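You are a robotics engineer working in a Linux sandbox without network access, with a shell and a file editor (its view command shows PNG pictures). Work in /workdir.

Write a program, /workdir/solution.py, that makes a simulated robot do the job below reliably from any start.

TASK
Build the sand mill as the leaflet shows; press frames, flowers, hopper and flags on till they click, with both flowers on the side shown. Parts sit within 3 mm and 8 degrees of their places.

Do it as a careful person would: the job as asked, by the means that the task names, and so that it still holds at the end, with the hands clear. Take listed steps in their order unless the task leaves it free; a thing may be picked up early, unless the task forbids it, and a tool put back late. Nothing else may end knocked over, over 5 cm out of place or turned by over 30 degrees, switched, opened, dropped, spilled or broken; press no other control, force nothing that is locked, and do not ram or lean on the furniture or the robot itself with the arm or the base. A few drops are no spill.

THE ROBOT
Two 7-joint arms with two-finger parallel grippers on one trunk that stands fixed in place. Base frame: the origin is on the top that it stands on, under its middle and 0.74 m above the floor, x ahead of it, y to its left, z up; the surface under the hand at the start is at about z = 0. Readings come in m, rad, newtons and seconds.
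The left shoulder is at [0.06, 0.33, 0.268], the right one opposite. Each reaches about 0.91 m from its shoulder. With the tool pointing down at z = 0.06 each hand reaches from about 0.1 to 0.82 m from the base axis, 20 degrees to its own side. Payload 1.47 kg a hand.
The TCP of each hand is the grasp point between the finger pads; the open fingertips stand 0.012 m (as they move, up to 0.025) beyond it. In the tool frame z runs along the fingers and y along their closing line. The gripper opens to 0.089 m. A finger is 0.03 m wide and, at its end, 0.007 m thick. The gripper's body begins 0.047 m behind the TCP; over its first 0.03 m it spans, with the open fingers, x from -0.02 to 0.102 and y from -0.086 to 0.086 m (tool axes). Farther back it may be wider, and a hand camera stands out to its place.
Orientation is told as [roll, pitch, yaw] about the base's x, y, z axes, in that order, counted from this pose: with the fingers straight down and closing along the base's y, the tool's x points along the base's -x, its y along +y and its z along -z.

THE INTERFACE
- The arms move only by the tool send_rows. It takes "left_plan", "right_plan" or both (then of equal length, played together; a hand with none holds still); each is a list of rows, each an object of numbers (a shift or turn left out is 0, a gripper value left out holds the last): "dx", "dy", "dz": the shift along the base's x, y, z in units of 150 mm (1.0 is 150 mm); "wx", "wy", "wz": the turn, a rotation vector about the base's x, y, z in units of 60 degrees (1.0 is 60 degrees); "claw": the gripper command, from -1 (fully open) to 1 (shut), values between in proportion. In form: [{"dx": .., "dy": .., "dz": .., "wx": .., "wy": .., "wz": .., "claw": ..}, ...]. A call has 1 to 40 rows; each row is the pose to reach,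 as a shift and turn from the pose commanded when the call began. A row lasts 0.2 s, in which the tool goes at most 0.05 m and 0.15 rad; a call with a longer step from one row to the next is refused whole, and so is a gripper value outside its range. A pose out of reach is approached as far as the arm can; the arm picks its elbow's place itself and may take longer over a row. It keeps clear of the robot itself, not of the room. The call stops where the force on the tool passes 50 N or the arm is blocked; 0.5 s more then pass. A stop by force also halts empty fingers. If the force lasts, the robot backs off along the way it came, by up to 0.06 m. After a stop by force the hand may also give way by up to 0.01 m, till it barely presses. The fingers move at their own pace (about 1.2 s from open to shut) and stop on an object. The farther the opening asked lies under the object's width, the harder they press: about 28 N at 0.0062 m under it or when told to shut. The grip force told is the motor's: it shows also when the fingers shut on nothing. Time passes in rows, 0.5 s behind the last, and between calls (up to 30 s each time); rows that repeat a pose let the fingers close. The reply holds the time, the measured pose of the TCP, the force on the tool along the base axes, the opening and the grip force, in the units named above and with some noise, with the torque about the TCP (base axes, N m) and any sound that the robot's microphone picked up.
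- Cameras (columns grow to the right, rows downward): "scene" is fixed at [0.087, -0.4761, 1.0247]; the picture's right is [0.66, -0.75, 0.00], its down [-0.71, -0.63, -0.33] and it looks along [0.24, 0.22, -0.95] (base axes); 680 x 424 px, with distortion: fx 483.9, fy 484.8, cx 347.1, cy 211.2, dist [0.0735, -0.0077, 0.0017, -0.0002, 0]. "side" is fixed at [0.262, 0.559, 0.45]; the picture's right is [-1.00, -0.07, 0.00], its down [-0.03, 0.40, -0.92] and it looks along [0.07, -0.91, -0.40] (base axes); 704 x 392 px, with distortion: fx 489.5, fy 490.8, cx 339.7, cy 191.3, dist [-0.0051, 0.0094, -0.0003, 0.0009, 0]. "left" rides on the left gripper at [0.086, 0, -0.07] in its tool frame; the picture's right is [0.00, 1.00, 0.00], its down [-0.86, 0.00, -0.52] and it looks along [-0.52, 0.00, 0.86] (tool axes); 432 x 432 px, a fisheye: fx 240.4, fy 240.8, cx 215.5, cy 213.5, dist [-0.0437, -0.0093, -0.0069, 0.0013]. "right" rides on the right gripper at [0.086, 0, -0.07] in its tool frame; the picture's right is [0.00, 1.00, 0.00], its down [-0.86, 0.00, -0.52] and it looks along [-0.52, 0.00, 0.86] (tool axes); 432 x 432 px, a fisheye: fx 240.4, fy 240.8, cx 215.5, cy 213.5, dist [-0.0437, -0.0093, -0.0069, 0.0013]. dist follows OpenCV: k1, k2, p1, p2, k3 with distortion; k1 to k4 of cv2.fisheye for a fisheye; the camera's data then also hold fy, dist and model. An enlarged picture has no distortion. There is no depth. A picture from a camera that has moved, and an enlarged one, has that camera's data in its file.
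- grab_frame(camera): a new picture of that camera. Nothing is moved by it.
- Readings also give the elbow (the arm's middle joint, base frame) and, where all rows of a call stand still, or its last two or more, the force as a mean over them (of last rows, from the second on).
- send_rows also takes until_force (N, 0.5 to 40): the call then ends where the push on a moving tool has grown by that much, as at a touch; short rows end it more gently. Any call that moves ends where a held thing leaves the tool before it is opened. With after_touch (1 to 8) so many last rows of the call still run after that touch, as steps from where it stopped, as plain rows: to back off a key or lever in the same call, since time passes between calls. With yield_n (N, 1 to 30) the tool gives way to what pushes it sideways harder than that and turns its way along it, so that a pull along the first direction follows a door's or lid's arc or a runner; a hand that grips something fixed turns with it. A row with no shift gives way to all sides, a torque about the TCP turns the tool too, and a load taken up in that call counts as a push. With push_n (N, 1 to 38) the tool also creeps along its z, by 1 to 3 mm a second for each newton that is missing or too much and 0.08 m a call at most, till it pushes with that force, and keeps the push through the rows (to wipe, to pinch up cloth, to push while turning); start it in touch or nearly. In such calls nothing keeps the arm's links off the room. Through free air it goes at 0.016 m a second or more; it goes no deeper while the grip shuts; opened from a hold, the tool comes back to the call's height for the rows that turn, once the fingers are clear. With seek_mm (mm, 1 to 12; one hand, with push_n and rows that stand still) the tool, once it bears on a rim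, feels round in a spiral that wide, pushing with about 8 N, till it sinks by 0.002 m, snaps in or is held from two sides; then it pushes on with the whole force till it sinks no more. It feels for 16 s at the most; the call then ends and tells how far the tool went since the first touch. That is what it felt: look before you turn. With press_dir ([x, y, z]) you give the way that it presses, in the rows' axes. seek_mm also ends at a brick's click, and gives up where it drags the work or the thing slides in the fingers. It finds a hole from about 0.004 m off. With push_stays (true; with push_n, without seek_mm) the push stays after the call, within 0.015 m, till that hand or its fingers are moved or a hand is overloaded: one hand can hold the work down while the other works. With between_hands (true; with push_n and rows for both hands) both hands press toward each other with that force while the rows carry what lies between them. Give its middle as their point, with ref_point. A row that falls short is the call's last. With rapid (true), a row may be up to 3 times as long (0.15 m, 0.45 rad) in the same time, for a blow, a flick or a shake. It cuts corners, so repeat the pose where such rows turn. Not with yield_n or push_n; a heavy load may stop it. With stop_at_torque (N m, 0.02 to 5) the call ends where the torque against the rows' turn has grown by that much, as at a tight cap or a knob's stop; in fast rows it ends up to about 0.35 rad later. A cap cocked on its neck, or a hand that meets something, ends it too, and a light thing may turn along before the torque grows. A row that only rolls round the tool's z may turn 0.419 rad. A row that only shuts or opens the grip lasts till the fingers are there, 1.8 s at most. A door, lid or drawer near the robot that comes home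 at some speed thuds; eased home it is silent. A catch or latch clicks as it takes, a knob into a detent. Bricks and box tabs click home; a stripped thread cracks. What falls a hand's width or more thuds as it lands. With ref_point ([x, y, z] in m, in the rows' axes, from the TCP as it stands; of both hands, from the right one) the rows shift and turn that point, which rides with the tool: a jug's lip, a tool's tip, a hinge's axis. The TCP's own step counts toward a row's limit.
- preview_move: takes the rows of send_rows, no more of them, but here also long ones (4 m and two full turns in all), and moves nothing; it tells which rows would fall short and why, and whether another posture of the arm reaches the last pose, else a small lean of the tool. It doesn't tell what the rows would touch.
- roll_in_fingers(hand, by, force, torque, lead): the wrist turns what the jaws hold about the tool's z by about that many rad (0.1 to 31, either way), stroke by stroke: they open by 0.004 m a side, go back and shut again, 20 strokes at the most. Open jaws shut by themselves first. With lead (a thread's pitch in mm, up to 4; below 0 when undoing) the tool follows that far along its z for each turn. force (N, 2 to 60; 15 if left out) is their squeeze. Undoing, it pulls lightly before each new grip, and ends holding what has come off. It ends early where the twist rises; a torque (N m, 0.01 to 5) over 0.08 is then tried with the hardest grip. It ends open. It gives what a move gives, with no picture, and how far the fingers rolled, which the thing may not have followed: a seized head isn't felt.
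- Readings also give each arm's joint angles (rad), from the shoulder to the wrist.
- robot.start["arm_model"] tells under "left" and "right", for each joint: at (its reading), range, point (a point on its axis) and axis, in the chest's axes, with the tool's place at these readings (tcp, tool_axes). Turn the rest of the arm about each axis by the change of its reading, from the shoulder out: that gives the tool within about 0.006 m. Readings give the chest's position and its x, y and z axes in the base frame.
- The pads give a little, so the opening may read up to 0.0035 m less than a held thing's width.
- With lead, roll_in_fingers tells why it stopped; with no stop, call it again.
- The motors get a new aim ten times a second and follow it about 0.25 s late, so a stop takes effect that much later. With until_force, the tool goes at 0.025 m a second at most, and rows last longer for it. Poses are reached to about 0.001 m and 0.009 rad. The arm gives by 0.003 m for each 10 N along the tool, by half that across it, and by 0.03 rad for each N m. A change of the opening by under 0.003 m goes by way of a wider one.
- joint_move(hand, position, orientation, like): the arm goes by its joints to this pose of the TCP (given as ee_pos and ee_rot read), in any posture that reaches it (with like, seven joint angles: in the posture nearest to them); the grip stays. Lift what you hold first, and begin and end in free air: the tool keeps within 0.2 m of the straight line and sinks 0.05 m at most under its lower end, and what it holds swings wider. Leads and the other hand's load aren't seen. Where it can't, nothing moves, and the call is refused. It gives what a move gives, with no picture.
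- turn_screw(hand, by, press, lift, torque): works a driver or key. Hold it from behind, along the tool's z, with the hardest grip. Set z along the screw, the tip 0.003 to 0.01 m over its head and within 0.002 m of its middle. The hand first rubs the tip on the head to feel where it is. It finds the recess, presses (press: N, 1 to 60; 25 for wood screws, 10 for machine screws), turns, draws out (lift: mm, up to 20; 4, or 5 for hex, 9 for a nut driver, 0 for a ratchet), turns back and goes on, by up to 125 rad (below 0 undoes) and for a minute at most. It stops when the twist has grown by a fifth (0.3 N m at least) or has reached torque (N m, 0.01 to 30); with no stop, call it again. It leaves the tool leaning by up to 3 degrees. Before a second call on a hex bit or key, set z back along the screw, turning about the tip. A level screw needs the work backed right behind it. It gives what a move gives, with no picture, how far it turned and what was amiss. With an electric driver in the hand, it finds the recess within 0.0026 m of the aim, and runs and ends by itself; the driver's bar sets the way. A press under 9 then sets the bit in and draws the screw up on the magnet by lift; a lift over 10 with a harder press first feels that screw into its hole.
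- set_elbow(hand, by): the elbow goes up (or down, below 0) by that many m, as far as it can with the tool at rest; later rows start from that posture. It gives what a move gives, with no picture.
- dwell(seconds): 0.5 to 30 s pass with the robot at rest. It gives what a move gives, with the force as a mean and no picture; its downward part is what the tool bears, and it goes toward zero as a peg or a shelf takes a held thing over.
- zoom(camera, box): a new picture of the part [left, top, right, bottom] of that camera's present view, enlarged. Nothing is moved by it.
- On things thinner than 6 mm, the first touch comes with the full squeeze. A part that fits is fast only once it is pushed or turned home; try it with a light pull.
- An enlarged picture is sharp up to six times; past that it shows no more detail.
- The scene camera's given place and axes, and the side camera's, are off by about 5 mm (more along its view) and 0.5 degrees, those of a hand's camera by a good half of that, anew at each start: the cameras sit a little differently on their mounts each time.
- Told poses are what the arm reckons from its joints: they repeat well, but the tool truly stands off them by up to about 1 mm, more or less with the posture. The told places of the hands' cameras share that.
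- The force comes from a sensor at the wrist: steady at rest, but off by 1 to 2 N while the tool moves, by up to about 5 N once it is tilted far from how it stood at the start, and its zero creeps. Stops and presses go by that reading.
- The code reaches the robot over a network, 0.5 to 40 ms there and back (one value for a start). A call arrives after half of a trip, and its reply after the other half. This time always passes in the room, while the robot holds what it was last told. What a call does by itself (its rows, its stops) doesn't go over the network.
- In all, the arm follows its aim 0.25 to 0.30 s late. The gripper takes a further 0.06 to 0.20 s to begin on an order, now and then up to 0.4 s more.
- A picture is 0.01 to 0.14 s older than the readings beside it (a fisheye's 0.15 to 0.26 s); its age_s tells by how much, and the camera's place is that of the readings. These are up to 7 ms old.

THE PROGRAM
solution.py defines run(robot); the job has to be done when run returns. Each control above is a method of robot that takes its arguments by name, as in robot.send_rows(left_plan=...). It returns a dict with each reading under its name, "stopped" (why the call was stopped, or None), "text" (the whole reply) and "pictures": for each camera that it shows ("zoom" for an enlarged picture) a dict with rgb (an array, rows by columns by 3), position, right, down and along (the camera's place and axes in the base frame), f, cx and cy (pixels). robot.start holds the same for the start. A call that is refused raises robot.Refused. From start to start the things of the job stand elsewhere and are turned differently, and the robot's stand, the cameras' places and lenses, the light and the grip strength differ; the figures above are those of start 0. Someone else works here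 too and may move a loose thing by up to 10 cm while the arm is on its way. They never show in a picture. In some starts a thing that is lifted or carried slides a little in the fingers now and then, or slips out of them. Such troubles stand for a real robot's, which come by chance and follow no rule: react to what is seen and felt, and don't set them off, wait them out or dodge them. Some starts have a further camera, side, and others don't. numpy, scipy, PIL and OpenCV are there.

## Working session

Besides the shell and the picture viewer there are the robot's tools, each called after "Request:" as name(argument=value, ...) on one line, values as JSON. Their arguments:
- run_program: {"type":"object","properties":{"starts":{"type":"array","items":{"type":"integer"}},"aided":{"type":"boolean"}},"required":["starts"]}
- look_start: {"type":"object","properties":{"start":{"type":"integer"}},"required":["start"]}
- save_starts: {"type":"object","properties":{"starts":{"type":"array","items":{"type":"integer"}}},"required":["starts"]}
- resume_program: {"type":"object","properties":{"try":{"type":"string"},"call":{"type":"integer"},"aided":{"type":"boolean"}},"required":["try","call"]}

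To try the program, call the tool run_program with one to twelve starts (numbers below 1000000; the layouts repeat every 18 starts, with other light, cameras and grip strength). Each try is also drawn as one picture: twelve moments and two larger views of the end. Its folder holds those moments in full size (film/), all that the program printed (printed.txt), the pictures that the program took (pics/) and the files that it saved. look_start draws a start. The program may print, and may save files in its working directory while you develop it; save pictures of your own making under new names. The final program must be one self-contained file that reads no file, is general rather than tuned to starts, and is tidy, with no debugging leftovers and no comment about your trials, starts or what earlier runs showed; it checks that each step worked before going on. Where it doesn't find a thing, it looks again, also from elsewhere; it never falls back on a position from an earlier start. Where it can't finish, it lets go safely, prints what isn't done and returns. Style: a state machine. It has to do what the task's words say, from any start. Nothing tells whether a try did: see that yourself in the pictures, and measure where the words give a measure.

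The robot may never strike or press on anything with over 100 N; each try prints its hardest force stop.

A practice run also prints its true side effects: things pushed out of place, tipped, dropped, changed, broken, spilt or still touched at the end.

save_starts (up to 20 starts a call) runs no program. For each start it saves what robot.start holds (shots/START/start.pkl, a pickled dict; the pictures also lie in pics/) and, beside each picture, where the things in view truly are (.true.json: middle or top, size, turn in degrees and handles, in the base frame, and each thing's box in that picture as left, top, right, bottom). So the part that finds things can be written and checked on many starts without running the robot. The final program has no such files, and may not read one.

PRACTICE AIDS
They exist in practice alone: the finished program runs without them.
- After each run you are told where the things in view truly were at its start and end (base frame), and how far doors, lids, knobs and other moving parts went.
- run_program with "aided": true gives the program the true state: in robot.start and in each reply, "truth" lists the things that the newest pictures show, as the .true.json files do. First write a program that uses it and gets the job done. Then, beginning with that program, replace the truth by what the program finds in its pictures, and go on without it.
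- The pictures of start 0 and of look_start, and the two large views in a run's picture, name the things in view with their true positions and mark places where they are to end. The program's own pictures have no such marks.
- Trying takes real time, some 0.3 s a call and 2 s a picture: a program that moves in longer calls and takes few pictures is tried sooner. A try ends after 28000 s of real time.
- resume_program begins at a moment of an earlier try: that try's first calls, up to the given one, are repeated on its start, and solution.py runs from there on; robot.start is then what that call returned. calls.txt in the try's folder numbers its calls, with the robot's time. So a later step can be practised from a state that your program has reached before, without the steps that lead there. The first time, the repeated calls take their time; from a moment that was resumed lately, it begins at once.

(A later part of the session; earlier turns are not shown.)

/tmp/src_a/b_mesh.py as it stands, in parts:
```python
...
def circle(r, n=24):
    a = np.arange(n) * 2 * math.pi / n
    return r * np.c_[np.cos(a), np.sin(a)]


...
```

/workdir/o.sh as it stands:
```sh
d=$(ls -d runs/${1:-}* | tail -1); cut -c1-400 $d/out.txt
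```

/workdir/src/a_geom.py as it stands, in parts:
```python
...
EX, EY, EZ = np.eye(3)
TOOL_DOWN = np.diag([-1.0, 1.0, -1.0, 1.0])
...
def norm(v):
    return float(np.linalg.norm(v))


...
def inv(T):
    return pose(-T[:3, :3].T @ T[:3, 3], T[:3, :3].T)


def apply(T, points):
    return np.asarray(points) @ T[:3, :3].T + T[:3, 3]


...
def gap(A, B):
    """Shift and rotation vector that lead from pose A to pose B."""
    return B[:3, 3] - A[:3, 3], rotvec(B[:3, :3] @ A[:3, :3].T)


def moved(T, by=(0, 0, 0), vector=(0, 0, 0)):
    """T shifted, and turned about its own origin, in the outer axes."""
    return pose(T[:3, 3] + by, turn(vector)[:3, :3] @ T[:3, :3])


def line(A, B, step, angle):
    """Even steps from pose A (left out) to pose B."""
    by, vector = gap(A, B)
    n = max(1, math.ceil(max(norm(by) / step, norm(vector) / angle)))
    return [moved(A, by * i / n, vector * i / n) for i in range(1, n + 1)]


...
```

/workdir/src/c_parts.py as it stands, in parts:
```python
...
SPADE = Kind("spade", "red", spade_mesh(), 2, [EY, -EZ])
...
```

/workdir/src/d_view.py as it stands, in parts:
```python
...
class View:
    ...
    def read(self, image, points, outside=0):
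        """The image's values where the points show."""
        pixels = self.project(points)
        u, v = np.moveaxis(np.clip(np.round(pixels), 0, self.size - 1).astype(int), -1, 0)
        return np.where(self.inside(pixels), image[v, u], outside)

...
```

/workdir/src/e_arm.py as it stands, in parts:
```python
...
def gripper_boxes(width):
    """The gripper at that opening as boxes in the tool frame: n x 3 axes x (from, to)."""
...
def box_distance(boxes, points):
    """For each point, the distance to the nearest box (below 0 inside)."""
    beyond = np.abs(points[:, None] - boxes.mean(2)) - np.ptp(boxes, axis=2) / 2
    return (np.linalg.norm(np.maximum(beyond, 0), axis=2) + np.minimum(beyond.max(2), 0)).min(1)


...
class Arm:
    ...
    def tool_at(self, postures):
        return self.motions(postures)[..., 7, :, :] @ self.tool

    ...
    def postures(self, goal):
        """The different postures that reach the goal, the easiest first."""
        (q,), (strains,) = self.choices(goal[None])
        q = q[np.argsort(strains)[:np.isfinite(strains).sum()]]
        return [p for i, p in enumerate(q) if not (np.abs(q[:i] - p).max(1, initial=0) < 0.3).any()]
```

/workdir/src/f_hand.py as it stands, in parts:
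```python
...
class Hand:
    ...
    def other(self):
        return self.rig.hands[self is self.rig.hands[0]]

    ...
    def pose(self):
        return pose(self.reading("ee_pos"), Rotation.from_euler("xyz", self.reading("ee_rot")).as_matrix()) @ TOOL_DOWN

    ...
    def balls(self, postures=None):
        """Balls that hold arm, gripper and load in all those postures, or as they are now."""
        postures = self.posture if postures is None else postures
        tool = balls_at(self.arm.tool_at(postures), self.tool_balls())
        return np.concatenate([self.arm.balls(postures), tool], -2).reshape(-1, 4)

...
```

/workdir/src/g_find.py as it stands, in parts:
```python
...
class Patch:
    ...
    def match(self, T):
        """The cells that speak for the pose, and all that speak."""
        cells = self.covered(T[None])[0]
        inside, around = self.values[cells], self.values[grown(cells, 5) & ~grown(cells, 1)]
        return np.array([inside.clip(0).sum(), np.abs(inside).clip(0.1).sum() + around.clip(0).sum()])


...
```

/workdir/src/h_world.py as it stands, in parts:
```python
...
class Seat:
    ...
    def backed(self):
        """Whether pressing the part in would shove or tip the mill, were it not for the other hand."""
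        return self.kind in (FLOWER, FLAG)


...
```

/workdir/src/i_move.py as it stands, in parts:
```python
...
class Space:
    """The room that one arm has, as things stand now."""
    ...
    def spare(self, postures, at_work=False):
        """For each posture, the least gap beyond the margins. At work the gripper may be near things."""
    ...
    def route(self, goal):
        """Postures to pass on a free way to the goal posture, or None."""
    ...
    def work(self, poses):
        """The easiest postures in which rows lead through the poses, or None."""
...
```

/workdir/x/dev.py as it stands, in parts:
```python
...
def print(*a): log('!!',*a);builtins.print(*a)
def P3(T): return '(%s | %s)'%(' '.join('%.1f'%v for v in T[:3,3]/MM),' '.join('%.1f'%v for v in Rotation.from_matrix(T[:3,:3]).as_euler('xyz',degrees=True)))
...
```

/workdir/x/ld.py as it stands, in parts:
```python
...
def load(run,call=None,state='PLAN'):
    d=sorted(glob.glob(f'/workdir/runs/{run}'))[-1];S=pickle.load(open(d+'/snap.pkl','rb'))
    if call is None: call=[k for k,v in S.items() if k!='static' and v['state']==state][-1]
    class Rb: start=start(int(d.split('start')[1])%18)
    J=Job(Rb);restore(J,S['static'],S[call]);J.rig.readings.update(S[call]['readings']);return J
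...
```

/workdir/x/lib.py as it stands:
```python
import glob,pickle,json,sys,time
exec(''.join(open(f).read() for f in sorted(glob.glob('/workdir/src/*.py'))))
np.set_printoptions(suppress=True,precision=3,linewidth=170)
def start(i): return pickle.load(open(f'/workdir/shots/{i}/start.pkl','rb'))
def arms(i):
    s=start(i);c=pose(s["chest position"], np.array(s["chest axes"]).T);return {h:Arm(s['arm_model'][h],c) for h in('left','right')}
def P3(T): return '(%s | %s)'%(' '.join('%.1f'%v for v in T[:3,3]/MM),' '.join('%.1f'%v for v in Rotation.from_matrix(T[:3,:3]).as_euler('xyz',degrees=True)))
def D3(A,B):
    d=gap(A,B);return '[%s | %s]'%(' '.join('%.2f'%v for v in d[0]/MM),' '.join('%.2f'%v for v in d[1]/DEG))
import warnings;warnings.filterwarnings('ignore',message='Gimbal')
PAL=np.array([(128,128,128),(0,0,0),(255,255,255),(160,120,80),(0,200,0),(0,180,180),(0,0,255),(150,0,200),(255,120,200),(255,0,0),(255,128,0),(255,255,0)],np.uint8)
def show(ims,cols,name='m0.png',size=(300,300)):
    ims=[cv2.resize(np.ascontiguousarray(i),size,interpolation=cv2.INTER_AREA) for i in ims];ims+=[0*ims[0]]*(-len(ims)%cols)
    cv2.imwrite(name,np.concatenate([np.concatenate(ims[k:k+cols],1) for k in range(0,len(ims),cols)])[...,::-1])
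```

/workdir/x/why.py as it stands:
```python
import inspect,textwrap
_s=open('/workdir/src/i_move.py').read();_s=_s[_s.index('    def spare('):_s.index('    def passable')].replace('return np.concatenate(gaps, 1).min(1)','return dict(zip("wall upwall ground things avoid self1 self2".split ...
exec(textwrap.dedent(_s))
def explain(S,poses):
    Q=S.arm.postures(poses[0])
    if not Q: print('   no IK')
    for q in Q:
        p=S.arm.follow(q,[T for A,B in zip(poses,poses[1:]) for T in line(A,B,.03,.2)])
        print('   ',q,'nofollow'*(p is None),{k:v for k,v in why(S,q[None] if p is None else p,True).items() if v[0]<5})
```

```bash
cd /workdir && cat src/c_parts.py | sed -n 1,200p
```

```text
# ---------------------------------------------------------------------------
# The kit's parts, drawn in millimetres. Each part's origin is where it seats.
# ---------------------------------------------------------------------------

def in_metres(mesh):
    return Mesh(mesh.triangles * MM, mesh.edges * np.array([MM, MM, 1, 1])[:, None])


def base_mesh():
    wall = [(1.1, 0), (0, 10.5), (0.45, 11.55), (1.5, 12), (2.55, 11.55), (3, 10.5), (3.3, 5.5), (3.9, 4.4), (5, 4)]
    tray = loft([(oblong(80 - d, 57.5 - d, 12 - d), z) for d, z in wall])
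    slot = prism(oblong(9, 30), 4, 16) + hole(oblong(4.45, 20.45), 16)
    socket = prism(circle(9), 4, 28) + hole(circle(4.3), 28)
    return tray + slot.copies((-30, 30)) + socket.copies((-62, 62), (40,))


def frame_mesh(tenon, notch, top):
    outline = mirrored([(tenon, -10), (tenon, 0), (27.8, 0), (23.8, notch), (27.8, top),
                        (12, top), (3.8, notch + 11.5), (3.8, notch)])
    peg = lathe((2.95, top), (2.95, top + 5.6), (1.8, top + 7.2), n=12)
    return slab(outline, 3.85) + peg.copies((-21, 21))


def wheel_mesh(r):
    discs = prism(circle(r, 32), -19, -17) + prism(circle(r, 32), 17, 19)
    paddles = prism(circle(r - 2, 8), -17, 17).edgeless()
    short_end = lathe((2, -36), (3, -34.5), (3, -25), (6.5, -25), (6.5, -19), n=16)
    long_end = lathe((6.5, 19), (6.5, 25), (3, 25), (3, 45.5), (2, 47), n=16)
    return discs + paddles + short_end + long_end


def plate_mesh(collar, bore, opening, opening_x):
    mesh = prism(oblong(50, 29), 0, 12) + prism(circle(collar), 12, 16)
    for z, collar_z, facing in ((12, 16, 1), (0, 0, -1)):
        mesh += hole(circle(bore), collar_z, facing) + hole(opening, z, facing).copies((-opening_x, opening_x))
        mesh += hole(circle(3.65, 12), z, facing).copies((-30, 30), (-21, 21))
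    return mesh


def flower_mesh():
    petal = np.linspace(-90 * DEG, 90 * DEG, 9)[:-1]
    outline = np.array([[12.75 * math.cos(b) + 7.3 * math.cos(a + b), 12.75 * math.sin(b) + 7.3 * math.sin(a + b)]
                        for b in np.arange(6) * 60 * DEG for a in petal])
    return prism(circle(7.4), 0, 9) + prism(outline, 9, 14) + prism(circle(9), 14, 15) + hole(circle(6), 15)


def hopper_mesh():
    return lathe((6.8, 0), (7.8, 1.5), (7.8, 9), (13.4, 9), (29.1, 31.2), (29.1, 47), (26.6, 47),
                 (26.6, 35.2), (20.5, 35.2), (4.5, 9), n=32)


def sieve_mesh():
    return prism(circle(25, 32), 0, 3.5) + lathe((6.5, 3.5), (6.5, 26), (5.1, 28), n=16)


POLE = lathe((2, -9), (3, -7.5), (3, 0), (5.6, 0), (5.6, 3), (3.4, 3), (3.4, 72), n=16)
PENNANT = slab([(2, 48.5), (25, 58.5), (2, 68.5)], 1).at(turn(EZ * 90 * DEG))


def handle_mesh(length):
    """A tool's handle. Its foot is hidden whenever it stands."""
    return lathe((2.8, 0), (3.8, 1.5), (3.8, 18), n=16).edgeless() + lathe((3.8, 18), (3.8, length), n=16)


def spade_mesh():
    return handle_mesh(58.8) + slab(mirrored([(7.8, 58.8), (14.5, 64), (14.5, 87.5), (6, 98)]), 1.9)


def rake_mesh():
    head = prism(oblong(15.9, 1.9), 59.7, 70.2) + prism(oblong(1.8, 1.9), 70.2, 88).copies(np.linspace(-14, 14, 4))
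    return handle_mesh(59.7) + head


def stand_mesh():
    """The holder of the tools, with its pegs for the flowers and the block beside it."""
    pegs = prism(circle(3, 8), 22, 30).copies((-120,), (-33, 33))
    return prism(oblong(95, 52) - (45, 0), 0, 22) + pegs + prism(oblong(28, 28) + (60, 139), 0, 14)


def spread(points, size):
    """Indices of the points thinned to one for each cube of that size."""
    return np.unique(np.round(points / size).astype(int), axis=0, return_index=True)[1]


class Kind:
    """One kind of part: its colour and shape, how many turns about z leave it alike (0: any)
    and which of its directions may point down when it lies or stands still."""

    def __init__(self, name, colour, mesh, folds, rests, count=1):
        self.name, self.colour, self.folds, self.count = name, colour, folds, count
        self.mesh = in_metres(mesh)
        edges = self.mesh.edges
        pieces = np.maximum(1, np.round(np.linalg.norm(edges[:, 1] - edges[:, 0], axis=1) / (1.8 * MM))).astype(int)
        share = np.concatenate([(np.arange(n) + 0.5) / n for n in pieces])[:, None]
        edges = np.repeat(edges, pieces, 0)
        self.edge_points = edges[:, 0] * (1 - share) + edges[:, 1] * share
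        self.edge_ways = np.concatenate([unit(edges[:, 1:2] - edges[:, :1]), edges[:, 2:]], 1)
        skin = []
        for corners in self.mesh.triangles:
            n = math.ceil(np.linalg.norm(corners - np.roll(corners, 1, 0), axis=1).max() / (2 * MM))
            i, j = np.triu_indices(n + 1)
            skin.append(np.c_[i, j - i, n - j] / n @ corners)
        skin = np.concatenate([self.mesh.triangles.reshape(-1, 3)] + skin)
        self.skin = skin[spread(skin, 3 * MM)]
        self.middle = (skin.min(0) + skin.max(0)) / 2
        self.radius = float(np.linalg.norm(skin - self.middle, axis=1).max())
        hull = ConvexHull(self.mesh.triangles.reshape(-1, 3))
        self.corners = hull.points[hull.vertices]
        self.twins = np.array([turn(EZ * a) for a in np.linspace(0, 2 * math.pi, folds or 24, endpoint=False)])
        self.rests = [turn(swing(unit(down), -EZ)) for down in rests]

    def nearest_twin(self, T, like):
        """Of the poses that look the same as T, the one turned most like another."""
        between = T[:3, :3].T @ like[:3, :3]
        angle = math.atan2(between[1, 0] - between[0, 1], between[0, 0] + between[1, 1])
        if self.folds:
            angle = round(angle * self.folds / (2 * math.pi)) * 2 * math.pi / self.folds
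        return T @ turn(EZ * angle)

    def miss(self, T, goal):
        """By how far and by what angle a pose is off the goal."""
        by, vector = gap(T, self.nearest_twin(goal, T))
        return norm(by), norm(vector)


BASE = Kind("base", "green", base_mesh(), 1, [-EZ])
TALL_FRAME = Kind("blue frame", "blue", frame_mesh(19.8, 36.6, 79.8), 2, [EY, -EZ], count=2)
SHORT_FRAME = Kind("teal frame", "teal", frame_mesh(10.8, 27.8, 61.8), 2, [EY, -EZ], count=2)
BIG_WHEEL = Kind("yellow wheel", "yellow", wheel_mesh(32), 0, [EY, (0, 1, -1.8), (0, 1, 1.1)])
SMALL_WHEEL = Kind("orange wheel", "orange", wheel_mesh(24), 0, [EY, (0, 1, -1.3), (0, 1, 0.8)])
FLOOR = Kind("floor", "white", plate_mesh(16, 13, oblong(4.5, 11.5), 30), 2, [-EZ, EZ, EY])
ROOF = Kind("roof", "purple", plate_mesh(12, 8.6, circle(3.5, 12), 42), 2, [-EZ, EZ, EY])
FLOWER = Kind("flower", "pink", flower_mesh(), 6, [-EZ, EZ, (0, 1, -1.3)], count=2)
HOPPER = Kind("hopper", "red", hopper_mesh(), 0, [-EZ, EZ, (0, 1, -0.72)])
SIEVE = Kind("sieve", "white", sieve_mesh(), 0, [-EZ, (0, 1, 0.82)])
FLAG = Kind("flag", "yellow", POLE + PENNANT, 1, [(1, 0.12, 0.03), (-1, 0.12, 0.03), (0.6, -1, 0.03), (-0.6, -1, 0.03)],
            count=2)
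SPADE = Kind("spade", "red", spade_mesh(), 2, [EY, -EZ])
RAKE = Kind("rake", "blue", rake_mesh(), 2, [EY, -EZ])
RACK = Kind("rack", "wood", prism(oblong(36, 98), 0, 16), 2, [-EZ])
STAND = Kind("stand", "wood", stand_mesh(), 1, [-EZ])
LEAFLET = Kind("leaflet", "white", prism(oblong(1, 210), 9, 307).at(turn(EY * 30 * DEG)), 1, [-EZ])
KIT = [BASE, ROOF, FLOOR, BIG_WHEEL, SMALL_WHEEL, HOPPER, TALL_FRAME, SHORT_FRAME, SIEVE, FLOWER, SPADE, RAKE, FLAG]
# Parts that stand upright in or on a holder, and how high their origin is there.
HELD_AT = {TALL_FRAME: 16 * MM, SHORT_FRAME: 16 * MM, SPADE: 4 * MM, RAKE: 4 * MM, FLOWER: 22 * MM}


@dataclass(eq=False)
class Part:
    kind: Kind
    pose: np.ndarray
    setbacks: tuple = ()   # the errands for it that went wrong
    asides: int = 0        # how often it has been set aside

    @property
    def piece(self):
        return self.kind, self.pose

    @property
    def skin(self):
        return apply(self.pose, self.kind.skin)

    @property
    def middle(self):
        return apply(self.pose, self.kind.middle)

    @property
    def in_holder(self):
        return self.pose[2, 2] > 0.85 and abs(self.pose[2, 3] - HELD_AT.get(self.kind, math.inf)) < 0.42 * self.kind.radius
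```

```bash
cd /workdir && cat runs/043_start76/calls.txt | sed -n '316,330p' | cut -c1-220; ls runs/043_start76/pics | wc -l; python3 mont.py /tmp/a.png 2 runs/043_start76/fit033.jpg runs/043_start76/fit034.jpg runs/043_start76/film/08_466s.png runs/043_start76/film/09_643s.png; cat mont.py
```

```text
316 467.3 s zoom
317 472.9 s send_rows
318 476.5 s joint_move
319 477.6 s dwell
320 477.6 s zoom
321 477.6 s zoom
322 478.7 s send_rows
323 483.2 s send_rows
324 485.9 s joint_move
325 488.0 s joint_move
326 489.7 s joint_move
327 492.6 s joint_move
328 494.6 s joint_move
329 496.5 s joint_move
330 497.5 s dwell
362
import sys
from PIL import Image
def mont(files,out,cols,crop=None,size=None,rot=0):
    ims=[Image.open(f).convert('RGB') if isinstance(f,str) else f for f in files]
    if rot: ims=[i.rotate(rot,Image.BICUBIC) for i in ims]
    if crop: ims=[i.crop(((i.width-i.height)//2,0,(i.width+i.height)//2,i.height)) for i in ims]
    if size: ims=[i.resize((int(i.width*size),int(i.height*size)),Image.LANCZOS) for i in ims]
    w=max(i.width for i in ims);h=max(i.height for i in ims)
    im=Image.new('RGB',(w*cols,h*((len(ims)+cols-1)//cols)))
    for k,i in enumerate(ims): im.paste(i,((k%cols)*w,(k//cols)*h))
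    im.save(out)
if __name__=='__main__':
    mont(sys.argv[3:],sys.argv[1],int(sys.argv[2]))
```

View /tmp/a.png

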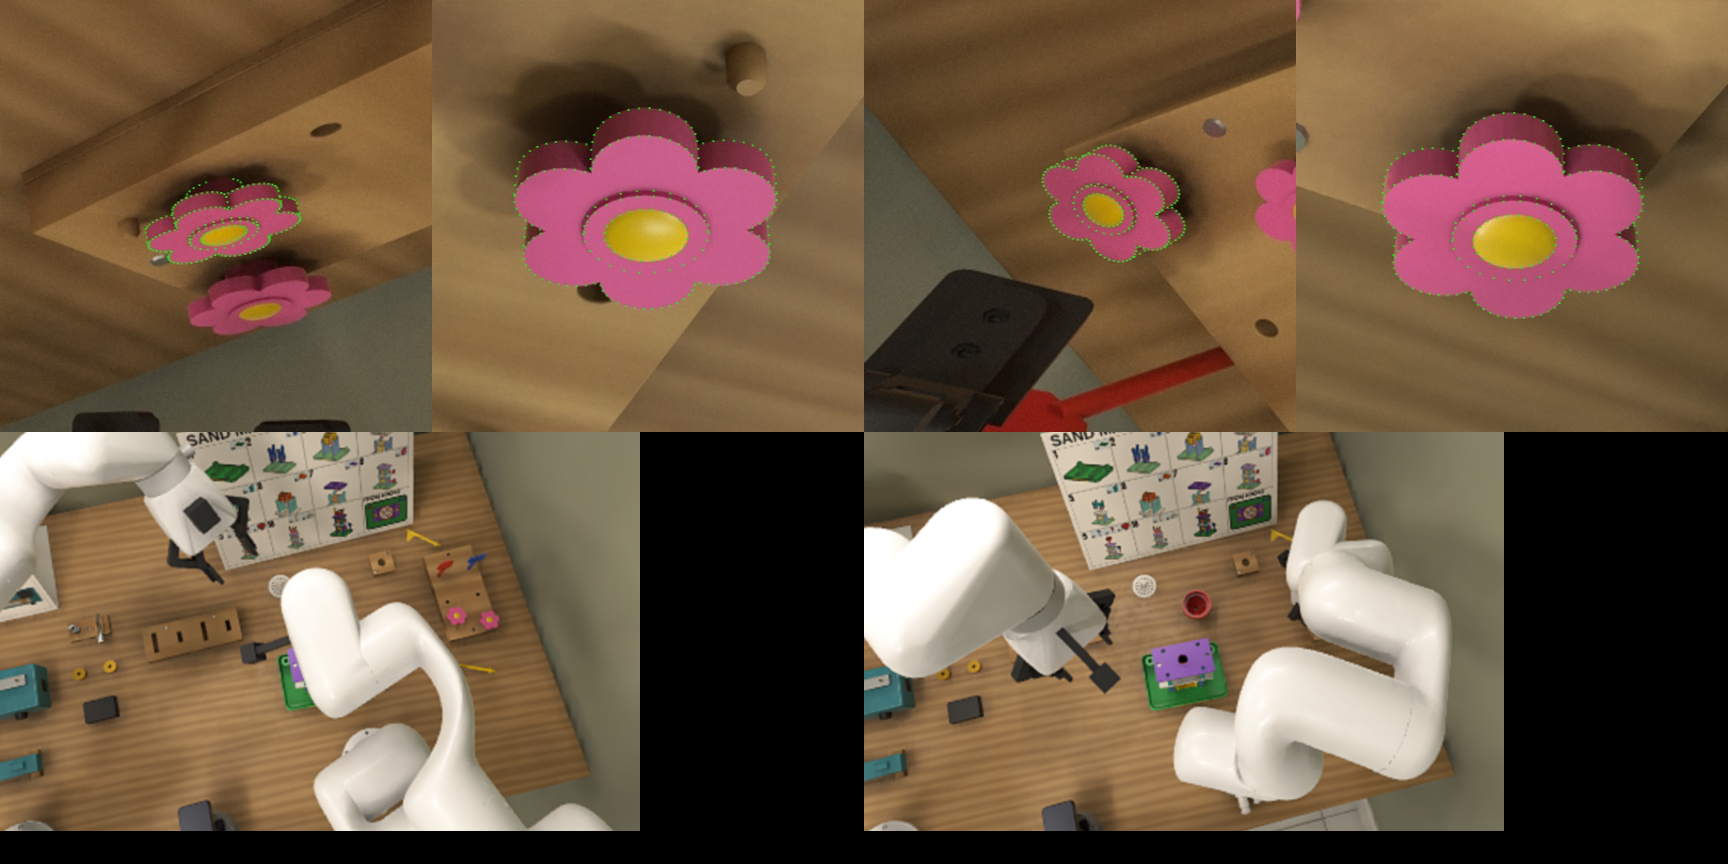

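```bash
cd /workdir && cat > /tmp/t.py <<'E'
exec(open('x/ld.py').read())
J=load('043_start76',322)
H=J.hands[1];S=Space(J.world,H,H.other.balls())
q0=H.posture;q1=np.array([-0.33,0.01,0.03,2.60,1.98,-0.42,2.14])
for p in J.world.loose: print(p.kind.name,P3(p.pose))
sp=[p for p in J.world.loose if p.kind is SPADE][0]
for s in np.linspace(0,1.14,12):
    q=q0+(q1-q0)*s;T=H.arm.tool_at(q)
    print(round(s,2),P3(T@TOOL_DOWN),why(S,q[None])['things'],'box %.1f'%(box_distance(gripper_boxes(.0524),apply(inv(T),sp.skin)).min()*1000))
E
OMP_NUM_THREADS=1 python3 /tmp/t.py
```

```text
hopper (377.4 -325.9 -0.0 | 0.0 0.0 0.6)
sieve (455.1 -231.6 0.2 | -0.0 -0.1 17.1)
flower (270.0 -627.4 21.6 | -0.1 -0.4 30.0)
spade (391.0 -560.5 3.3 | -0.4 -1.0 89.4)
rake (391.9 -627.3 4.0 | -3.5 0.0 101.1)
flag (173.4 -606.6 5.5 | 91.5 11.0 155.6)
flag (465.4 -581.7 2.7 | -106.8 85.2 -59.6)
flower (294.4 -567.8 21.8 | -0.1 0.2 22.6)
0.0 (267.4 -578.3 107.3 | 0.5 -20.8 22.3) (31, 21) box 91.2
0.1 (299.7 -592.6 113.3 | -1.6 -24.0 13.7) (36, 16) box 71.4
0.21 (326.1 -604.7 118.8 | -2.3 -27.1 4.2) (27, 21) box 40.7
0.31 (346.5 -614.3 123.0 | -1.7 -29.9 -6.2) (8, 16) box 23.3
0.41 (360.6 -620.9 125.1 | -0.0 -32.0 -17.4) (2, 16) box 22.4
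0.52 (368.7 -624.0 124.9 | 2.3 -33.2 -29.1) (0, 16) box 19.7
0.62 (371.0 -623.0 122.4 | 4.8 -33.3 -41.0) (0, 16) box 20.4
0.73 (367.7 -617.5 118.0 | 6.8 -32.6 -52.7) (-3, 16) box 17.4
0.83 (359.2 -607.0 112.3 | 7.9 -31.3 -64.0) (-6, 16) box 9.9
0.93 (345.9 -591.3 106.2 | 7.9 -29.7 -74.5) (-11, 16) box 6.7
1.04 (328.6 -570.5 100.8 | 6.7 -28.4 -84.4) (0, 16) box 19.9
1.14 (307.6 -544.7 97.0 | 4.4 -27.5 -93.7) (20, 21) box 37.4
```

```bash
cd /workdir && cat > /tmp/t.py <<'E'
exec(open('x/ld.py').read())
J=load('043_start76',322)
H=J.hands[1];S=Space(J.world,H,H.other.balls())
q0=H.posture;q1=np.array([-0.33,0.01,0.03,2.60,1.98,-0.42,2.14])
sp=[p for p in J.world.loose if p.kind is SPADE][0]
J2=load('043_start76',324);e=J2.errand;G=backed(e.part.pose@e.grasp.tool);print(P3(G@TOOL_DOWN))
for q in H.arm.postures(G): print(q)
q1=min(H.arm.postures(G),key=lambda q:norm(q-q1))
print(why(S,q1[None]),why(S,q0[None]))
for s in np.linspace(.6,1,21):
    q=q0+(q1-q0)*s;T=H.arm.tool_at(q);P=apply(inv(T),sp.skin);d=box_distance(gripper_boxes(.0524),P)
    print(round(s,2),P3(T@TOOL_DOWN),why(S,q[None])['things'],'box %.1f'%(d.min()*1000),P[d.argmin()]*1000)
print(gripper_boxes(.0524).reshape(-1,6)*1000)
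E
OMP_NUM_THREADS=1 python3 /tmp/t.py; grep -A3 '#324' runs/043_start76/out.txt | cut -c1-600 | head -3
```

```text
(269.3 -585.5 103.8 | 0.5 -29.9 -90.3)
[-0.192  0.009 -0.148  2.633  2.088 -0.566  2.163]
[-0.806 -0.404 -0.011  2.934 -1.048  0.404 -1.445]
[-0.137 -0.497 -0.675  2.898 -1.315  0.671 -1.28 ]
[-1.343 -0.512  0.654  3.005 -0.397  0.219 -1.894]
[-1.477 -0.591  0.953  3.015  0.171  0.203 -2.273]
{'wall': (102, 16), 'upwall': (342, 2), 'ground': (62, 21), 'things': (28, 16), 'avoid': (150, 12), 'self1': (70, 0), 'self2': (198, 30)} {'wall': (51, 14), 'upwall': (385, 2), 'ground': (64, 21), 'things': (31, 21), 'avoid': (195, 3), 'self1': (55, 0), 'self2': (249, 34)}
0.6 (340.7 -638.8 118.9 | 3.0 -33.0 -45.7) (0, 16) box 42.7 [25.006 76.629 21.671]
0.62 (338.9 -638.4 118.1 | 3.3 -32.9 -48.1) (0, 16) box 43.3 [26.035 77.109 20.445]
0.64 (336.8 -637.8 117.2 | 3.5 -32.8 -50.6) (1, 16) box 43.7 [26.444 83.686  7.233]
0.66 (334.6 -636.9 116.3 | 3.8 -32.6 -53.0) (2, 16) box 43.4 [27.191 84.058  6.065]
0.68 (332.1 -635.8 115.4 | 3.9 -32.5 -55.4) (3, 16) box 43.0 [27.697 84.513  4.982]
0.7 (329.4 -634.4 114.4 | 4.0 -32.3 -57.8) (4, 16) box 42.8 [27.977 85.076  3.984]
0.72 (326.5 -632.8 113.4 | 4.1 -32.1 -60.2) (5, 16) box 42.6 [28.043 85.771  3.065]
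0.74 (323.5 -631.0 112.4 | 4.2 -31.9 -62.5) (7, 16) box 42.5 [27.911 86.622  2.222]
0.76 (320.2 -629.0 111.5 | 4.2 -31.6 -64.8) (9, 16) box 42.5 [27.598 87.647  1.448]
0.78 (316.7 -626.7 110.5 | 4.1 -31.4 -67.1) (12, 16) box 42.6 [27.122 88.868  0.736]
0.8 (313.1 -624.1 109.6 | 4.0 -31.2 -69.3) (14, 16) box 43.0 [26.501 90.301  0.08 ]
0.82 (309.4 -621.4 108.7 | 3.9 -31.0 -71.6) (17, 16) box 43.5 [25.755 91.963 -0.529]
0.84 (305.4 -618.3 107.8 | 3.7 -30.8 -73.7) (21, 16) box 44.3 [24.904 93.868 -1.101]
0.86 (301.3 -615.1 107.0 | 3.4 -30.6 -75.9) (25, 16) box 45.4 [23.969 96.027 -1.645]
0.88 (297.1 -611.6 106.3 | 3.1 -30.4 -78.1) (29, 16) box 46.8 [22.971 98.452 -2.173]
0.9 (292.8 -607.8 105.6 | 2.8 -30.3 -80.2) (28, 21) box 48.5 [ 21.933 101.151  -2.694]
0.92 (288.3 -603.8 105.1 | 2.4 -30.1 -82.2) (28, 21) box 50.6 [ 20.874 104.129  -3.222]
0.94 (283.7 -599.6 104.6 | 2.0 -30.0 -84.3) (28, 21) box 53.0 [ 19.818 107.393  -3.767]
0.96 (279.0 -595.1 104.2 | 1.5 -29.9 -86.3) (30, 21) box 55.8 [ 18.785 110.943  -4.343]
0.98 (274.2 -590.4 103.9 | 1.0 -29.9 -88.3) (30, 16) box 58.9 [ 19.267 114.865  -5.84 ]
1.0 (269.3 -585.5 103.8 | 0.5 -29.9 -90.3) (28, 16) box 62.3 [ 21.29  118.959  -8.275]
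[[ -15.      15.      26.2     33.2    -15.792   22.208]
 [  -9.       9.      26.2     38.2    -15.792   12.208]
 [ -15.      15.      29.2     45.2    -31.792  -15.792]
 [ -10.      10.      36.2     60.2    -46.792  -25.792]
 [ -15.      15.     -33.2    -26.2    -15.792   22.208]
 [  -9.       9.     -38.2    -26.2    -15.792   12.208]
 [ -15.      15.     -45.2    -29.2    -31.792  -15.792]
 [ -10.      10.     -60.2    -36.2    -46.792  -25.792]
 [ -10.      10.     -68.2     68.2    -85.     -44.   ]
 [ -22.      22.     -53.      53.     -77.     -47.   ]
 [ -32.      32.     -53.      53.    -110.     -77.   ]
 [ -39.      39.     -50.      50.    -150.    -110.   ]
 [  66.     104.     -16.      16.    -100.     -58.   ]
 [  30.      80.      -6.       6.    -120.     -85.   ]]
   #324 t=485.9 cpu 0.1 joint_move  right (338.9 -578.0 103.5 | 7.5 -28.9 -80.9) F[4.6, -1.7, -1.8] w62.7/1 q[-0.33 0.01 0.03 2.60 1.98 -0.42 2.14] dq 0.18 stops so far: 1, the hardest at 57 N stopped (right hand): the force on the tool passed its limit at 57 N (the readings are from after the stop); the commanded pose is now the measured one
!! PICK_UP: the right arm was stopped: stopped (right hand): the force on the tool passed its limit at 57 N (the readings are from after the stop); the commanded pose is now the measured one
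== 324 RECOVER clicks 2
```

```bash
cd /workdir && ls runs/043_start76 | grep -v '^fit\|^m0' ; grep -h "joint_move" runs/043*/out.txt | grep -o 'dq [0-9.]*' | sort | uniq -c | tail -20; grep -h "joint_move" runs/043*/out.txt | awk '{for(i=1;i<=NF;i++) if($i=="dq" && $(i+1)>0.09) print}' | cut -c1-200
```

```text
calls.txt
film
film.png
out.txt
pics
printed.txt
snap.pkl
solution.py
sv.pkl
     69 dq 0.05
     34 dq 0.06
     38 dq 0.07
     22 dq 0.08
     17 dq 0.09
      6 dq 0.10
     11 dq 0.11
      5 dq 0.12
     10 dq 0.13
      3 dq 0.14
      3 dq 0.15
      1 dq 0.16
      1 dq 0.17
      3 dq 0.18
      1 dq 0.19
      1 dq 0.20
      1 dq 0.21
      1 dq 0.33
      1 dq 0.34
      1 dq 1.56
   #66 t=105.8 cpu 0.0 joint_move  right (286.9 13.6 90.5 | -0.3 -0.1 -86.8) F[0.1, -0.1, 0.0] w33.9/0 q[0.78 0.04 0.21 2.44 -0.01 0.67 -0.63] dq 0.21
   #75 t=116.9 cpu 0.2 joint_move  right (287.2 14.4 107.3 | -0.2 -0.1 -86.9) F[0.0, 0.0, -0.2] w0.0/20 q[0.76 0.00 0.23 2.42 0.00 0.72 -0.64] dq 1.56 stopped (right hand): the held thing left the too
   #110 t=185.8 cpu 0.1 joint_move  right (287.0 13.2 90.0 | 0.2 0.0 -86.9) F[-0.1, -0.1, -0.1] w33.9/0 q[0.85 0.04 0.13 2.44 -0.01 0.66 -0.63] dq 0.13
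   #119 t=198.8 cpu 0.2 joint_move  right (299.6 -17.8 75.1 | 0.5 -0.2 -179.9) F[0.1, -0.2, -1.1] w18.0/26 q[0.79 0.03 0.13 2.51 -0.01 0.62 0.92] dq 0.13
   #172 t=278.4 cpu 0.0 joint_move  left (298.9 -17.7 144.4 | 0.2 0.0 -180.0) F[-0.4, 0.1, -0.5] w8.1/26 q[0.78 -0.04 0.18 2.35 0.01 0.83 0.96] dq 0.18
   #240 t=381.8 cpu 0.8 joint_move  left (192.7 -59.9 146.6 | -0.9 -14.2 90.5) F[-0.4, 0.5, -0.7] w58.0/25 q[1.34 0.09 -0.05 2.15 -0.09 1.14 -0.24] dq 0.11
   #241 t=383.7 cpu 0.0 joint_move  left (296.9 7.5 174.2 | -0.2 -15.0 89.7) F[-0.4, 0.6, -0.6] w58.0/26 q[1.18 0.00 -0.16 2.17 -0.15 1.19 -0.49] dq 0.16
   #522 t=815.6 cpu 0.2 joint_move  right (278.4 -219.4 372.9 | 0.3 13.2 -50.0) F[0.1, -0.3, -0.1] w36.5/26 q[-0.63 -0.86 0.47 2.19 0.51 1.93 -2.47] dq 0.11
   #110 t=190.5 cpu 0.2 joint_move  left (271.4 -1.6 90.6 | -0.3 -0.2 178.7) F[0.9, -0.2, 0.2] w34.8/0 q[0.83 -0.01 0.18 2.50 0.00 0.66 0.98] dq 0.18
   #119 t=201.8 cpu 0.2 joint_move  left (321.0 19.2 74.8 | -0.2 -0.3 -179.9) F[0.5, 0.2, -1.0] w18.0/28 q[0.74 0.06 0.13 2.46 -0.01 0.62 0.88] dq 0.13
   #170 t=275.7 cpu 0.8 joint_move  left (367.2 -51.2 196.8 | 7.1 5.6 -174.4) F[0.3, -0.1, 0.1] w8.0/28 q[0.81 -0.01 0.09 2.19 -0.02 0.80 1.00] dq 0.10
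   #171 t=277.3 cpu 0.0 joint_move  left (319.4 -40.8 143.9 | 0.0 0.1 -179.9) F[0.4, -0.5, -0.3] w8.0/27 q[0.83 0.05 0.13 2.24 -0.01 0.85 0.97] dq 0.13
   #198 t=311.3 cpu 0.0 joint_move  right (20.5 80.5 187.0 | 7.3 1.8 -146.7) F[-0.3, 0.2, 0.3] w78.8/0 q[1.20 -0.07 0.50 2.22 -0.05 1.09 1.15] dq 0.11
   #199 t=313.5 cpu 0.0 joint_move  right (113.1 103.4 93.4 | -0.1 0.2 -86.8) F[-0.1, 0.0, 0.1] w78.8/0 q[1.33 0.10 0.12 2.35 -0.02 0.69 -0.17] dq 0.12
   #209 t=327.9 cpu 0.9 joint_move  right (262.5 10.1 152.4 | -9.6 2.3 -98.1) F[-0.1, 0.2, -0.1] w60.5/27 q[1.10 -0.11 -0.14 2.39 0.19 0.91 -0.60] dq 0.10
   #232 t=370.0 cpu 0.2 joint_move  left (121.1 -69.6 82.5 | -0.1 0.0 163.7) F[0.3, -0.3, 0.1] w73.5/0 q[1.28 0.04 0.13 2.47 -0.01 0.64 1.14] dq 0.13
   #244 t=388.8 cpu 0.0 joint_move  left (317.5 -9.2 171.5 | 0.3 -0.2 90.2) F[0.6, -0.3, -0.4] w58.0/27 q[1.05 -0.07 -0.13 2.29 -0.01 0.93 -0.64] dq 0.13
   #557 t=883.1 cpu 0.2 joint_move  right (278.0 -219.8 372.6 | -0.0 13.0 -50.4) F[0.2, 0.0, -0.4] w36.5/28 q[-0.63 -0.86 0.47 2.19 0.50 1.93 -2.47] dq 0.11
   #645 t=1020.0 cpu 0.2 joint_move  right (317.3 19.7 219.0 | 0.1 0.2 179.8) F[0.3, -0.1, 0.2] w8.0/28 q[0.79 -0.11 0.14 2.19 0.01 1.06 0.93] dq 0.15
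   #651 t=1026.0 cpu 0.2 joint_move  right (317.2 20.3 219.6 | 0.1 0.2 179.7) F[0.2, -0.1, -0.1] w8.0/28 q[0.79 -0.11 0.15 2.18 0.01 1.06 0.93] dq 0.15
   #694 t=1090.7 cpu 0.1 joint_move  left (328.8 -77.2 226.7 | 0.0 -3.1 -179.4) F[0.3, 0.3, 0.3] w26.0/0 q[0.85 0.09 0.12 1.94 0.04 1.15 0.96] dq 0.12
   #289 t=436.7 cpu 0.1 joint_move  right (374.0 -464.3 81.8 | 0.1 0.3 -93.6) F[-0.3, 0.0, -0.2] w74.4/0 q[-0.30 -0.16 -0.10 2.69 -0.02 0.61 -1.90] dq 0.10
   #324 t=485.9 cpu 0.1 joint_move  right (338.9 -578.0 103.5 | 7.5 -28.9 -80.9) F[4.6, -1.7, -1.8] w62.7/1 q[-0.33 0.01 0.03 2.60 1.98 -0.42 2.14] dq 0.18 stops so far: 1, the hardest at 57 N stopped
   #403 t=627.5 cpu 0.2 joint_move  right (308.3 -606.1 106.5 | 0.6 -30.1 -150.0) F[1.0, 0.6, 6.8] w52.8/1 q[-0.47 0.04 -0.12 2.40 -0.56 1.02 -0.74] dq 0.13 stops so far: 2, the hardest at 60 N
   #410 t=637.2 cpu 0.1 joint_move  right (322.2 -556.3 108.9 | 1.2 -20.4 -158.2) F[-1.1, -2.2, 3.6] w53.2/1 q[-0.44 -0.07 -0.11 2.48 -0.37 0.96 -0.68] dq 0.11 stops so far: 2, the hardest at 60 N
   #75 t=124.8 cpu 0.5 joint_move  left (409.0 65.9 156.1 | 2.4 0.6 -178.4) F[0.3, -0.2, 0.2] w25.2/0 q[0.76 -0.04 -0.12 2.31 0.03 0.83 0.65] dq 0.14
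   #124 t=206.7 cpu 0.0 joint_move  left (218.6 -65.9 135.5 | -0.2 -26.8 -30.0) F[1.0, 0.8, 0.5] w25.2/0 q[1.16 -0.16 0.09 2.61 -0.75 0.43 -1.76] dq 0.10
   #164 t=261.7 cpu 0.0 joint_move  left (186.4 -105.7 176.5 | -0.1 -38.9 -5.1) F[0.2, 1.1, 0.3] w25.2/0 q[1.36 -0.01 0.20 2.31 -0.86 0.96 -1.11] dq 0.20
   #223 t=355.3 cpu 0.7 joint_move  left (361.6 77.5 158.8 | -7.2 -4.4 170.6) F[0.1, 0.1, -0.7] w7.9/28 q[0.62 -0.07 0.11 2.30 -0.07 1.04 0.60] dq 0.14
   #104 t=159.8 cpu 0.6 joint_move  left (370.1 -50.1 208.2 | 3.6 6.6 -178.1) F[-0.5, 0.0, -0.7] w7.9/28 q[0.81 0.01 0.10 2.13 -0.07 0.89 0.98] dq 0.10
   #170 t=261.2 cpu 0.0 joint_move  left (347.1 -54.7 171.2 | -0.1 -0.2 84.3) F[0.2, 0.3, -0.4] w58.1/28 q[0.83 0.10 0.11 2.09 -0.02 0.95 -0.73] dq 0.11
   #171 t=264.9 cpu 1.5 joint_move  right (130.9 62.4 504.3 | -1.7 -38.7 42.9) F[3.0, -0.3, -0.4] w79.6/0 q[0.64 -0.75 0.59 2.00 0.08 1.19 -2.66] dq 0.33
   #200 t=302.5 cpu 0.0 joint_move  left (350.9 -24.6 219.7 | 0.1 -0.4 174.5) F[0.0, 0.1, -0.2] w7.9/28 q[0.79 -0.02 0.09 2.09 0.01 1.08 0.78] dq 0.10
   #231 t=339.0 cpu 0.7 joint_move  left (478.9 26.8 233.1 | -4.9 11.7 -171.5) F[-0.3, -0.3, -0.3] w7.9/27 q[0.67 0.10 0.04 1.93 -0.25 1.05 0.98] dq 0.14
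   #298 t=438.7 cpu 0.0 joint_move  left (347.4 -55.2 244.9 | 0.1 -0.4 84.3) F[-0.4, 0.3, -0.5] w58.1/28 q[0.78 0.03 0.15 1.96 -0.01 1.16 -0.73] dq 0.15
   #329 t=484.8 cpu 0.0 joint_move  right (334.9 -177.6 68.3 | -0.8 59.8 -96.7) F[2.5, 1.0, -3.1] w36.3/27 q[0.03 0.02 -0.12 2.82 1.41 1.07 -2.80] dq 0.12
   #341 t=500.4 cpu 0.5 joint_move  left (222.7 73.1 76.4 | 10.5 49.5 53.0) F[0.1, 0.8, -0.3] w0.0/23 q[0.53 0.05 -0.04 2.63 0.92 1.11 -2.51] dq 0.12
   #380 t=553.1 cpu 0.4 joint_move  left (200.2 68.2 79.0 | 21.5 24.5 32.7) F[-0.3, 0.4, -0.3] w0.0/23 q[0.73 0.04 0.12 2.48 0.37 1.11 -2.05] dq 0.11
   #392 t=566.1 cpu 0.0 joint_move  left (356.3 64.0 155.8 | 0.2 69.9 84.3) F[0.2, 0.4, -1.0] w0.0/22 q[0.53 -0.02 -0.34 2.64 1.46 1.22 -2.59] dq 0.34
   #423 t=626.5 cpu 0.6 joint_move  left (413.7 -19.3 287.6 | -4.9 1.2 122.1) F[-0.2, 0.2, -0.8] w58.1/27 q[0.71 0.03 0.10 1.84 -0.09 1.23 -0.17] dq 0.19
   #424 t=627.5 cpu 0.0 joint_move  left (347.5 -55.2 281.5 | 0.1 -0.3 116.0) F[-0.2, 0.2, -0.2] w58.1/27 q[0.76 0.01 0.17 1.87 -0.00 1.26 -0.19] dq 0.17
   #85 t=135.9 cpu 0.0 joint_move  right (305.4 7.5 95.8 | 0.2 -0.1 -126.2) F[0.2, -0.1, 0.2] w26.7/0 q[0.82 0.04 0.13 2.41 -0.01 0.69 0.02] dq 0.13
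   #215 t=321.8 cpu 0.8 joint_move  right (320.2 36.7 187.2 | 6.6 2.9 -90.0) F[0.1, 0.0, -0.3] w59.2/27 q[1.07 -0.09 -0.09 2.29 -0.10 0.83 -0.52] dq 0.12
   #216 t=322.7 cpu 0.0 joint_move  right (321.0 0.3 153.1 | 0.0 -0.1 -90.0) F[0.4, 0.0, -0.5] w59.2/27 q[1.03 -0.06 -0.13 2.34 -0.01 0.87 -0.66] dq 0.13
   #432 t=608.5 cpu 0.2 joint_move  right (346.8 38.7 364.5 | -19.3 -16.0 179.5) F[-0.4, -0.1, 0.4] w63.6/0 q[0.56 -0.09 0.12 1.81 0.45 1.42 0.68] dq 0.11
   #122 t=191.4 cpu 0.8 joint_move  left (356.1 -78.8 161.7 | 5.3 5.1 178.6) F[-0.2, 0.5, -0.4] w8.0/28 q[0.83 0.11 0.12 2.15 -0.04 0.76 0.95] dq 0.13
   #220 t=415.4 cpu 0.2 joint_move  right (278.2 -222.3 372.5 | 0.0 13.2 -49.8) F[-0.1, -0.1, 0.4] w78.7/0 q[-0.64 -0.86 0.47 2.18 0.50 1.93 -2.48] dq 0.11
   #300 t=452.4 cpu 0.0 joint_move  right (406.9 -119.2 245.4 | -0.2 -39.0 150.0) F[-0.1, -0.1, -0.2] w62.3/0 q[0.16 0.13 0.11 1.89 0.46 1.63 0.70] dq 0.11
   #346 t=530.0 cpu 0.9 joint_move  right (328.6 -172.1 83.9 | -31.0 9.2 -106.4) F[-0.3, 0.1, 0.1] w36.4/28 q[0.40 0.03 -0.13 2.48 0.46 1.08 -1.37] dq 0.11
```

```bash
cd /workdir && cat > /tmp/t.py <<'E'
exec(open('x/ld.py').read())
J=load('043_start76',322)
H=J.hands[1];S=Space(J.world,H,H.other.balls())
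q0=H.posture;qs=np.array([-0.33,0.01,0.03,2.60,1.98,-0.42,2.14])
sp=[p for p in J.world.loose if p.kind is SPADE][0]
J2=load('043_start76',324);e=J2.errand;T=e.part.pose@e.grasp.tool;G=backed(T)
q1=Space(J.world,H).work([G,T,moved(T,.05*EZ)])[0];print(q1,H.width,S.spare(np.array([q0,q1])))
for k in range(5):
    R=[q0]+S.route(q1)
    for a,b in zip(R,R[1:]):
        Q=np.linspace(a,b,60);TT=H.arm.tool_at(Q)
        print(k,b,P3(TT[-1]@TOOL_DOWN),'box %.1f'%(1000*min(box_distance(gripper_boxes(.0524),apply(inv(T),sp.skin)).min() for T in TT)),'to stop %.1f'%(1000*np.linalg.norm(TT[:,:3,3]-(.3389,-.578,.1035),axis=1).min()))
E
OMP_NUM_THREADS=1 python3 /tmp/t.py; sh o.sh 043_start76 | sed -n '/== 324 SURVEY/,/#330/p' | cut -c1-170
```

```text
[-0.192  0.009 -0.148  2.633  2.088 -0.566  2.163] 0.0524 [0.032 0.029]
0 [-0.192  0.009 -0.148  2.633  2.088 -0.566  2.163] (269.3 -585.5 103.8 | 0.5 -29.9 -90.3) box 34.0 to stop 39.0
1 [-0.192  0.009 -0.148  2.633  2.088 -0.566  2.163] (269.3 -585.5 103.8 | 0.5 -29.9 -90.3) box 34.0 to stop 39.0
2 [-0.192  0.009 -0.148  2.633  2.088 -0.566  2.163] (269.3 -585.5 103.8 | 0.5 -29.9 -90.3) box 34.0 to stop 39.0
3 [-0.192  0.009 -0.148  2.633  2.088 -0.566  2.163] (269.3 -585.5 103.8 | 0.5 -29.9 -90.3) box 34.0 to stop 39.0
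4 [-0.192  0.009 -0.148  2.633  2.088 -0.566  2.163] (269.3 -585.5 103.8 | 0.5 -29.9 -90.3) box 34.0 to stop 39.0
== 324 SURVEY clicks 2
   #325 t=488.0 cpu 0.2 joint_move  left (384.6 129.8 439.7 | -15.5 -19.7 -90.8) F[1.0, -0.1, 0.4] w62.7/0 q[0.05 -0.18 0.20 1.65 0.44 1.84 1.83] dq 0.02 stops so far: 1,
   #326 t=489.7 cpu 0.0 joint_move  left (212.3 281.4 366.0 | -0.0 11.2 -19.8) F[1.0, -0.2, 0.6] w62.7/0 q[-0.63 -1.06 0.42 2.28 0.25 2.02 2.45] dq 0.01 stops so far: 1, 
   #327 t=492.6 cpu 0.6 joint_move  right (570.2 -489.7 432.4 | 13.5 -69.4 -34.3) F[0.7, 1.4, -0.3] w62.5/0 q[-0.07 -0.29 0.03 2.27 1.43 -0.29 1.92] dq 0.05 stops so far:
   #328 t=494.6 cpu 0.0 joint_move  right (447.5 -123.3 453.4 | -19.8 -45.6 77.8) F[0.0, 0.1, -0.7] w62.5/0 q[0.29 -0.63 0.03 2.30 0.63 0.81 1.97] dq 0.03 stops so far: 1
   #329 t=496.5 cpu 0.0 joint_move  right (214.0 -271.8 373.7 | 0.0 12.7 100.2) F[-0.1, 0.6, -0.3] w62.5/0 q[0.62 -0.97 0.03 2.34 -0.18 1.87 1.98] dq 0.07 stops so far: 1
   #330 t=497.5 cpu 0.0 dwell  stops so far: 1, the hardest at 57 N
```

```bash
cd /workdir && cat > /tmp/t.py <<'E'
import re,glob,numpy as np
exec(open('x/ld.py').read())
J=load('043_start76',322);A={h.name:h.arm for h in J.hands}
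D=[]
for f in sorted(glob.glob('runs/043*/out.txt')):
    last={};tp=None;npv=0
    for l in open(f):
        m=re.match(r'\s+#(\d+) t=([\d.]+) cpu ([\d.]+) (\w+)',l)
        if not m: continue
        n,t,cpu=int(m[1]),float(m[2]),float(m[3])
        if m[4]=='joint_move':
            h='left' if ' left (' in l else 'right';q=np.array(re.search(r'q\[([^]]*)\]',l)[1].split(),float)
            if h in last and npv==n-1 and 'stopped' not in l:
                T=A[h].tool_at(np.linspace(last[h],q,30));L=np.linalg.norm(np.diff(T[:,:3,3],axis=0),axis=1).sum();R=sum(norm(gap(a,b)[1]) for a,b in zip(T,T[1:]))
                D.append((t-tp-cpu,np.abs(q-last[h]).max(),L,R,last[h][5]*q[5]<0,n,int(f[14:16])))
            last[h]=q
        else:
            for h in('left','right'):
                if f' {h} (' in l: last.pop(h,None)
        tp=t;npv=n
D=np.array(D);print(len(D))
import matplotlib;matplotlib.use('Agg');import matplotlib.pyplot as p
f,a=p.subplots(1,2,figsize=(13,5));a[0].scatter(D[:,1],D[:,0],c=D[:,2],s=6);k=D[:,4]>0;a[0].scatter(D[k,1],D[k,0],c='r',s=12);a[1].scatter(D[:,2],D[:,0],c=D[:,1],s=6);p.savefig('/tmp/a.png',dpi=80)
E
OMP_NUM_THREADS=1 python3 /tmp/t.py
```

```text
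690Traceback (most recent call last):
  File "/tmp/t.py", line 22, in <module>
    import matplotlib;matplotlib.use('Agg');import matplotlib.pyplot as p
    ^^^^^^^^^^^^^^^^^
ModuleNotFoundError: No module named 'matplotlib'
```

```bash
cd /workdir && sed -i '/^import matplotlib/d;/^f,a=p/d' /tmp/t.py && cat >> /tmp/t.py <<'E'
im=np.full((420,1260,3),255,np.uint8)
for j,(c,sc) in enumerate(((1,80),(2,300),(3,80))):
    for d in D: cv2.circle(im,(int(420*j+d[c]*sc),int(419-d[0]*45)),2,(0,0,255) if d[4] else (120,60,0),-1)
    cv2.line(im,(420*j,0),(420*j,420),(0,0,0))
cv2.imwrite('/tmp/a.png',im)
E
OMP_NUM_THREADS=1 python3 /tmp/t.py
```

```text
690
```

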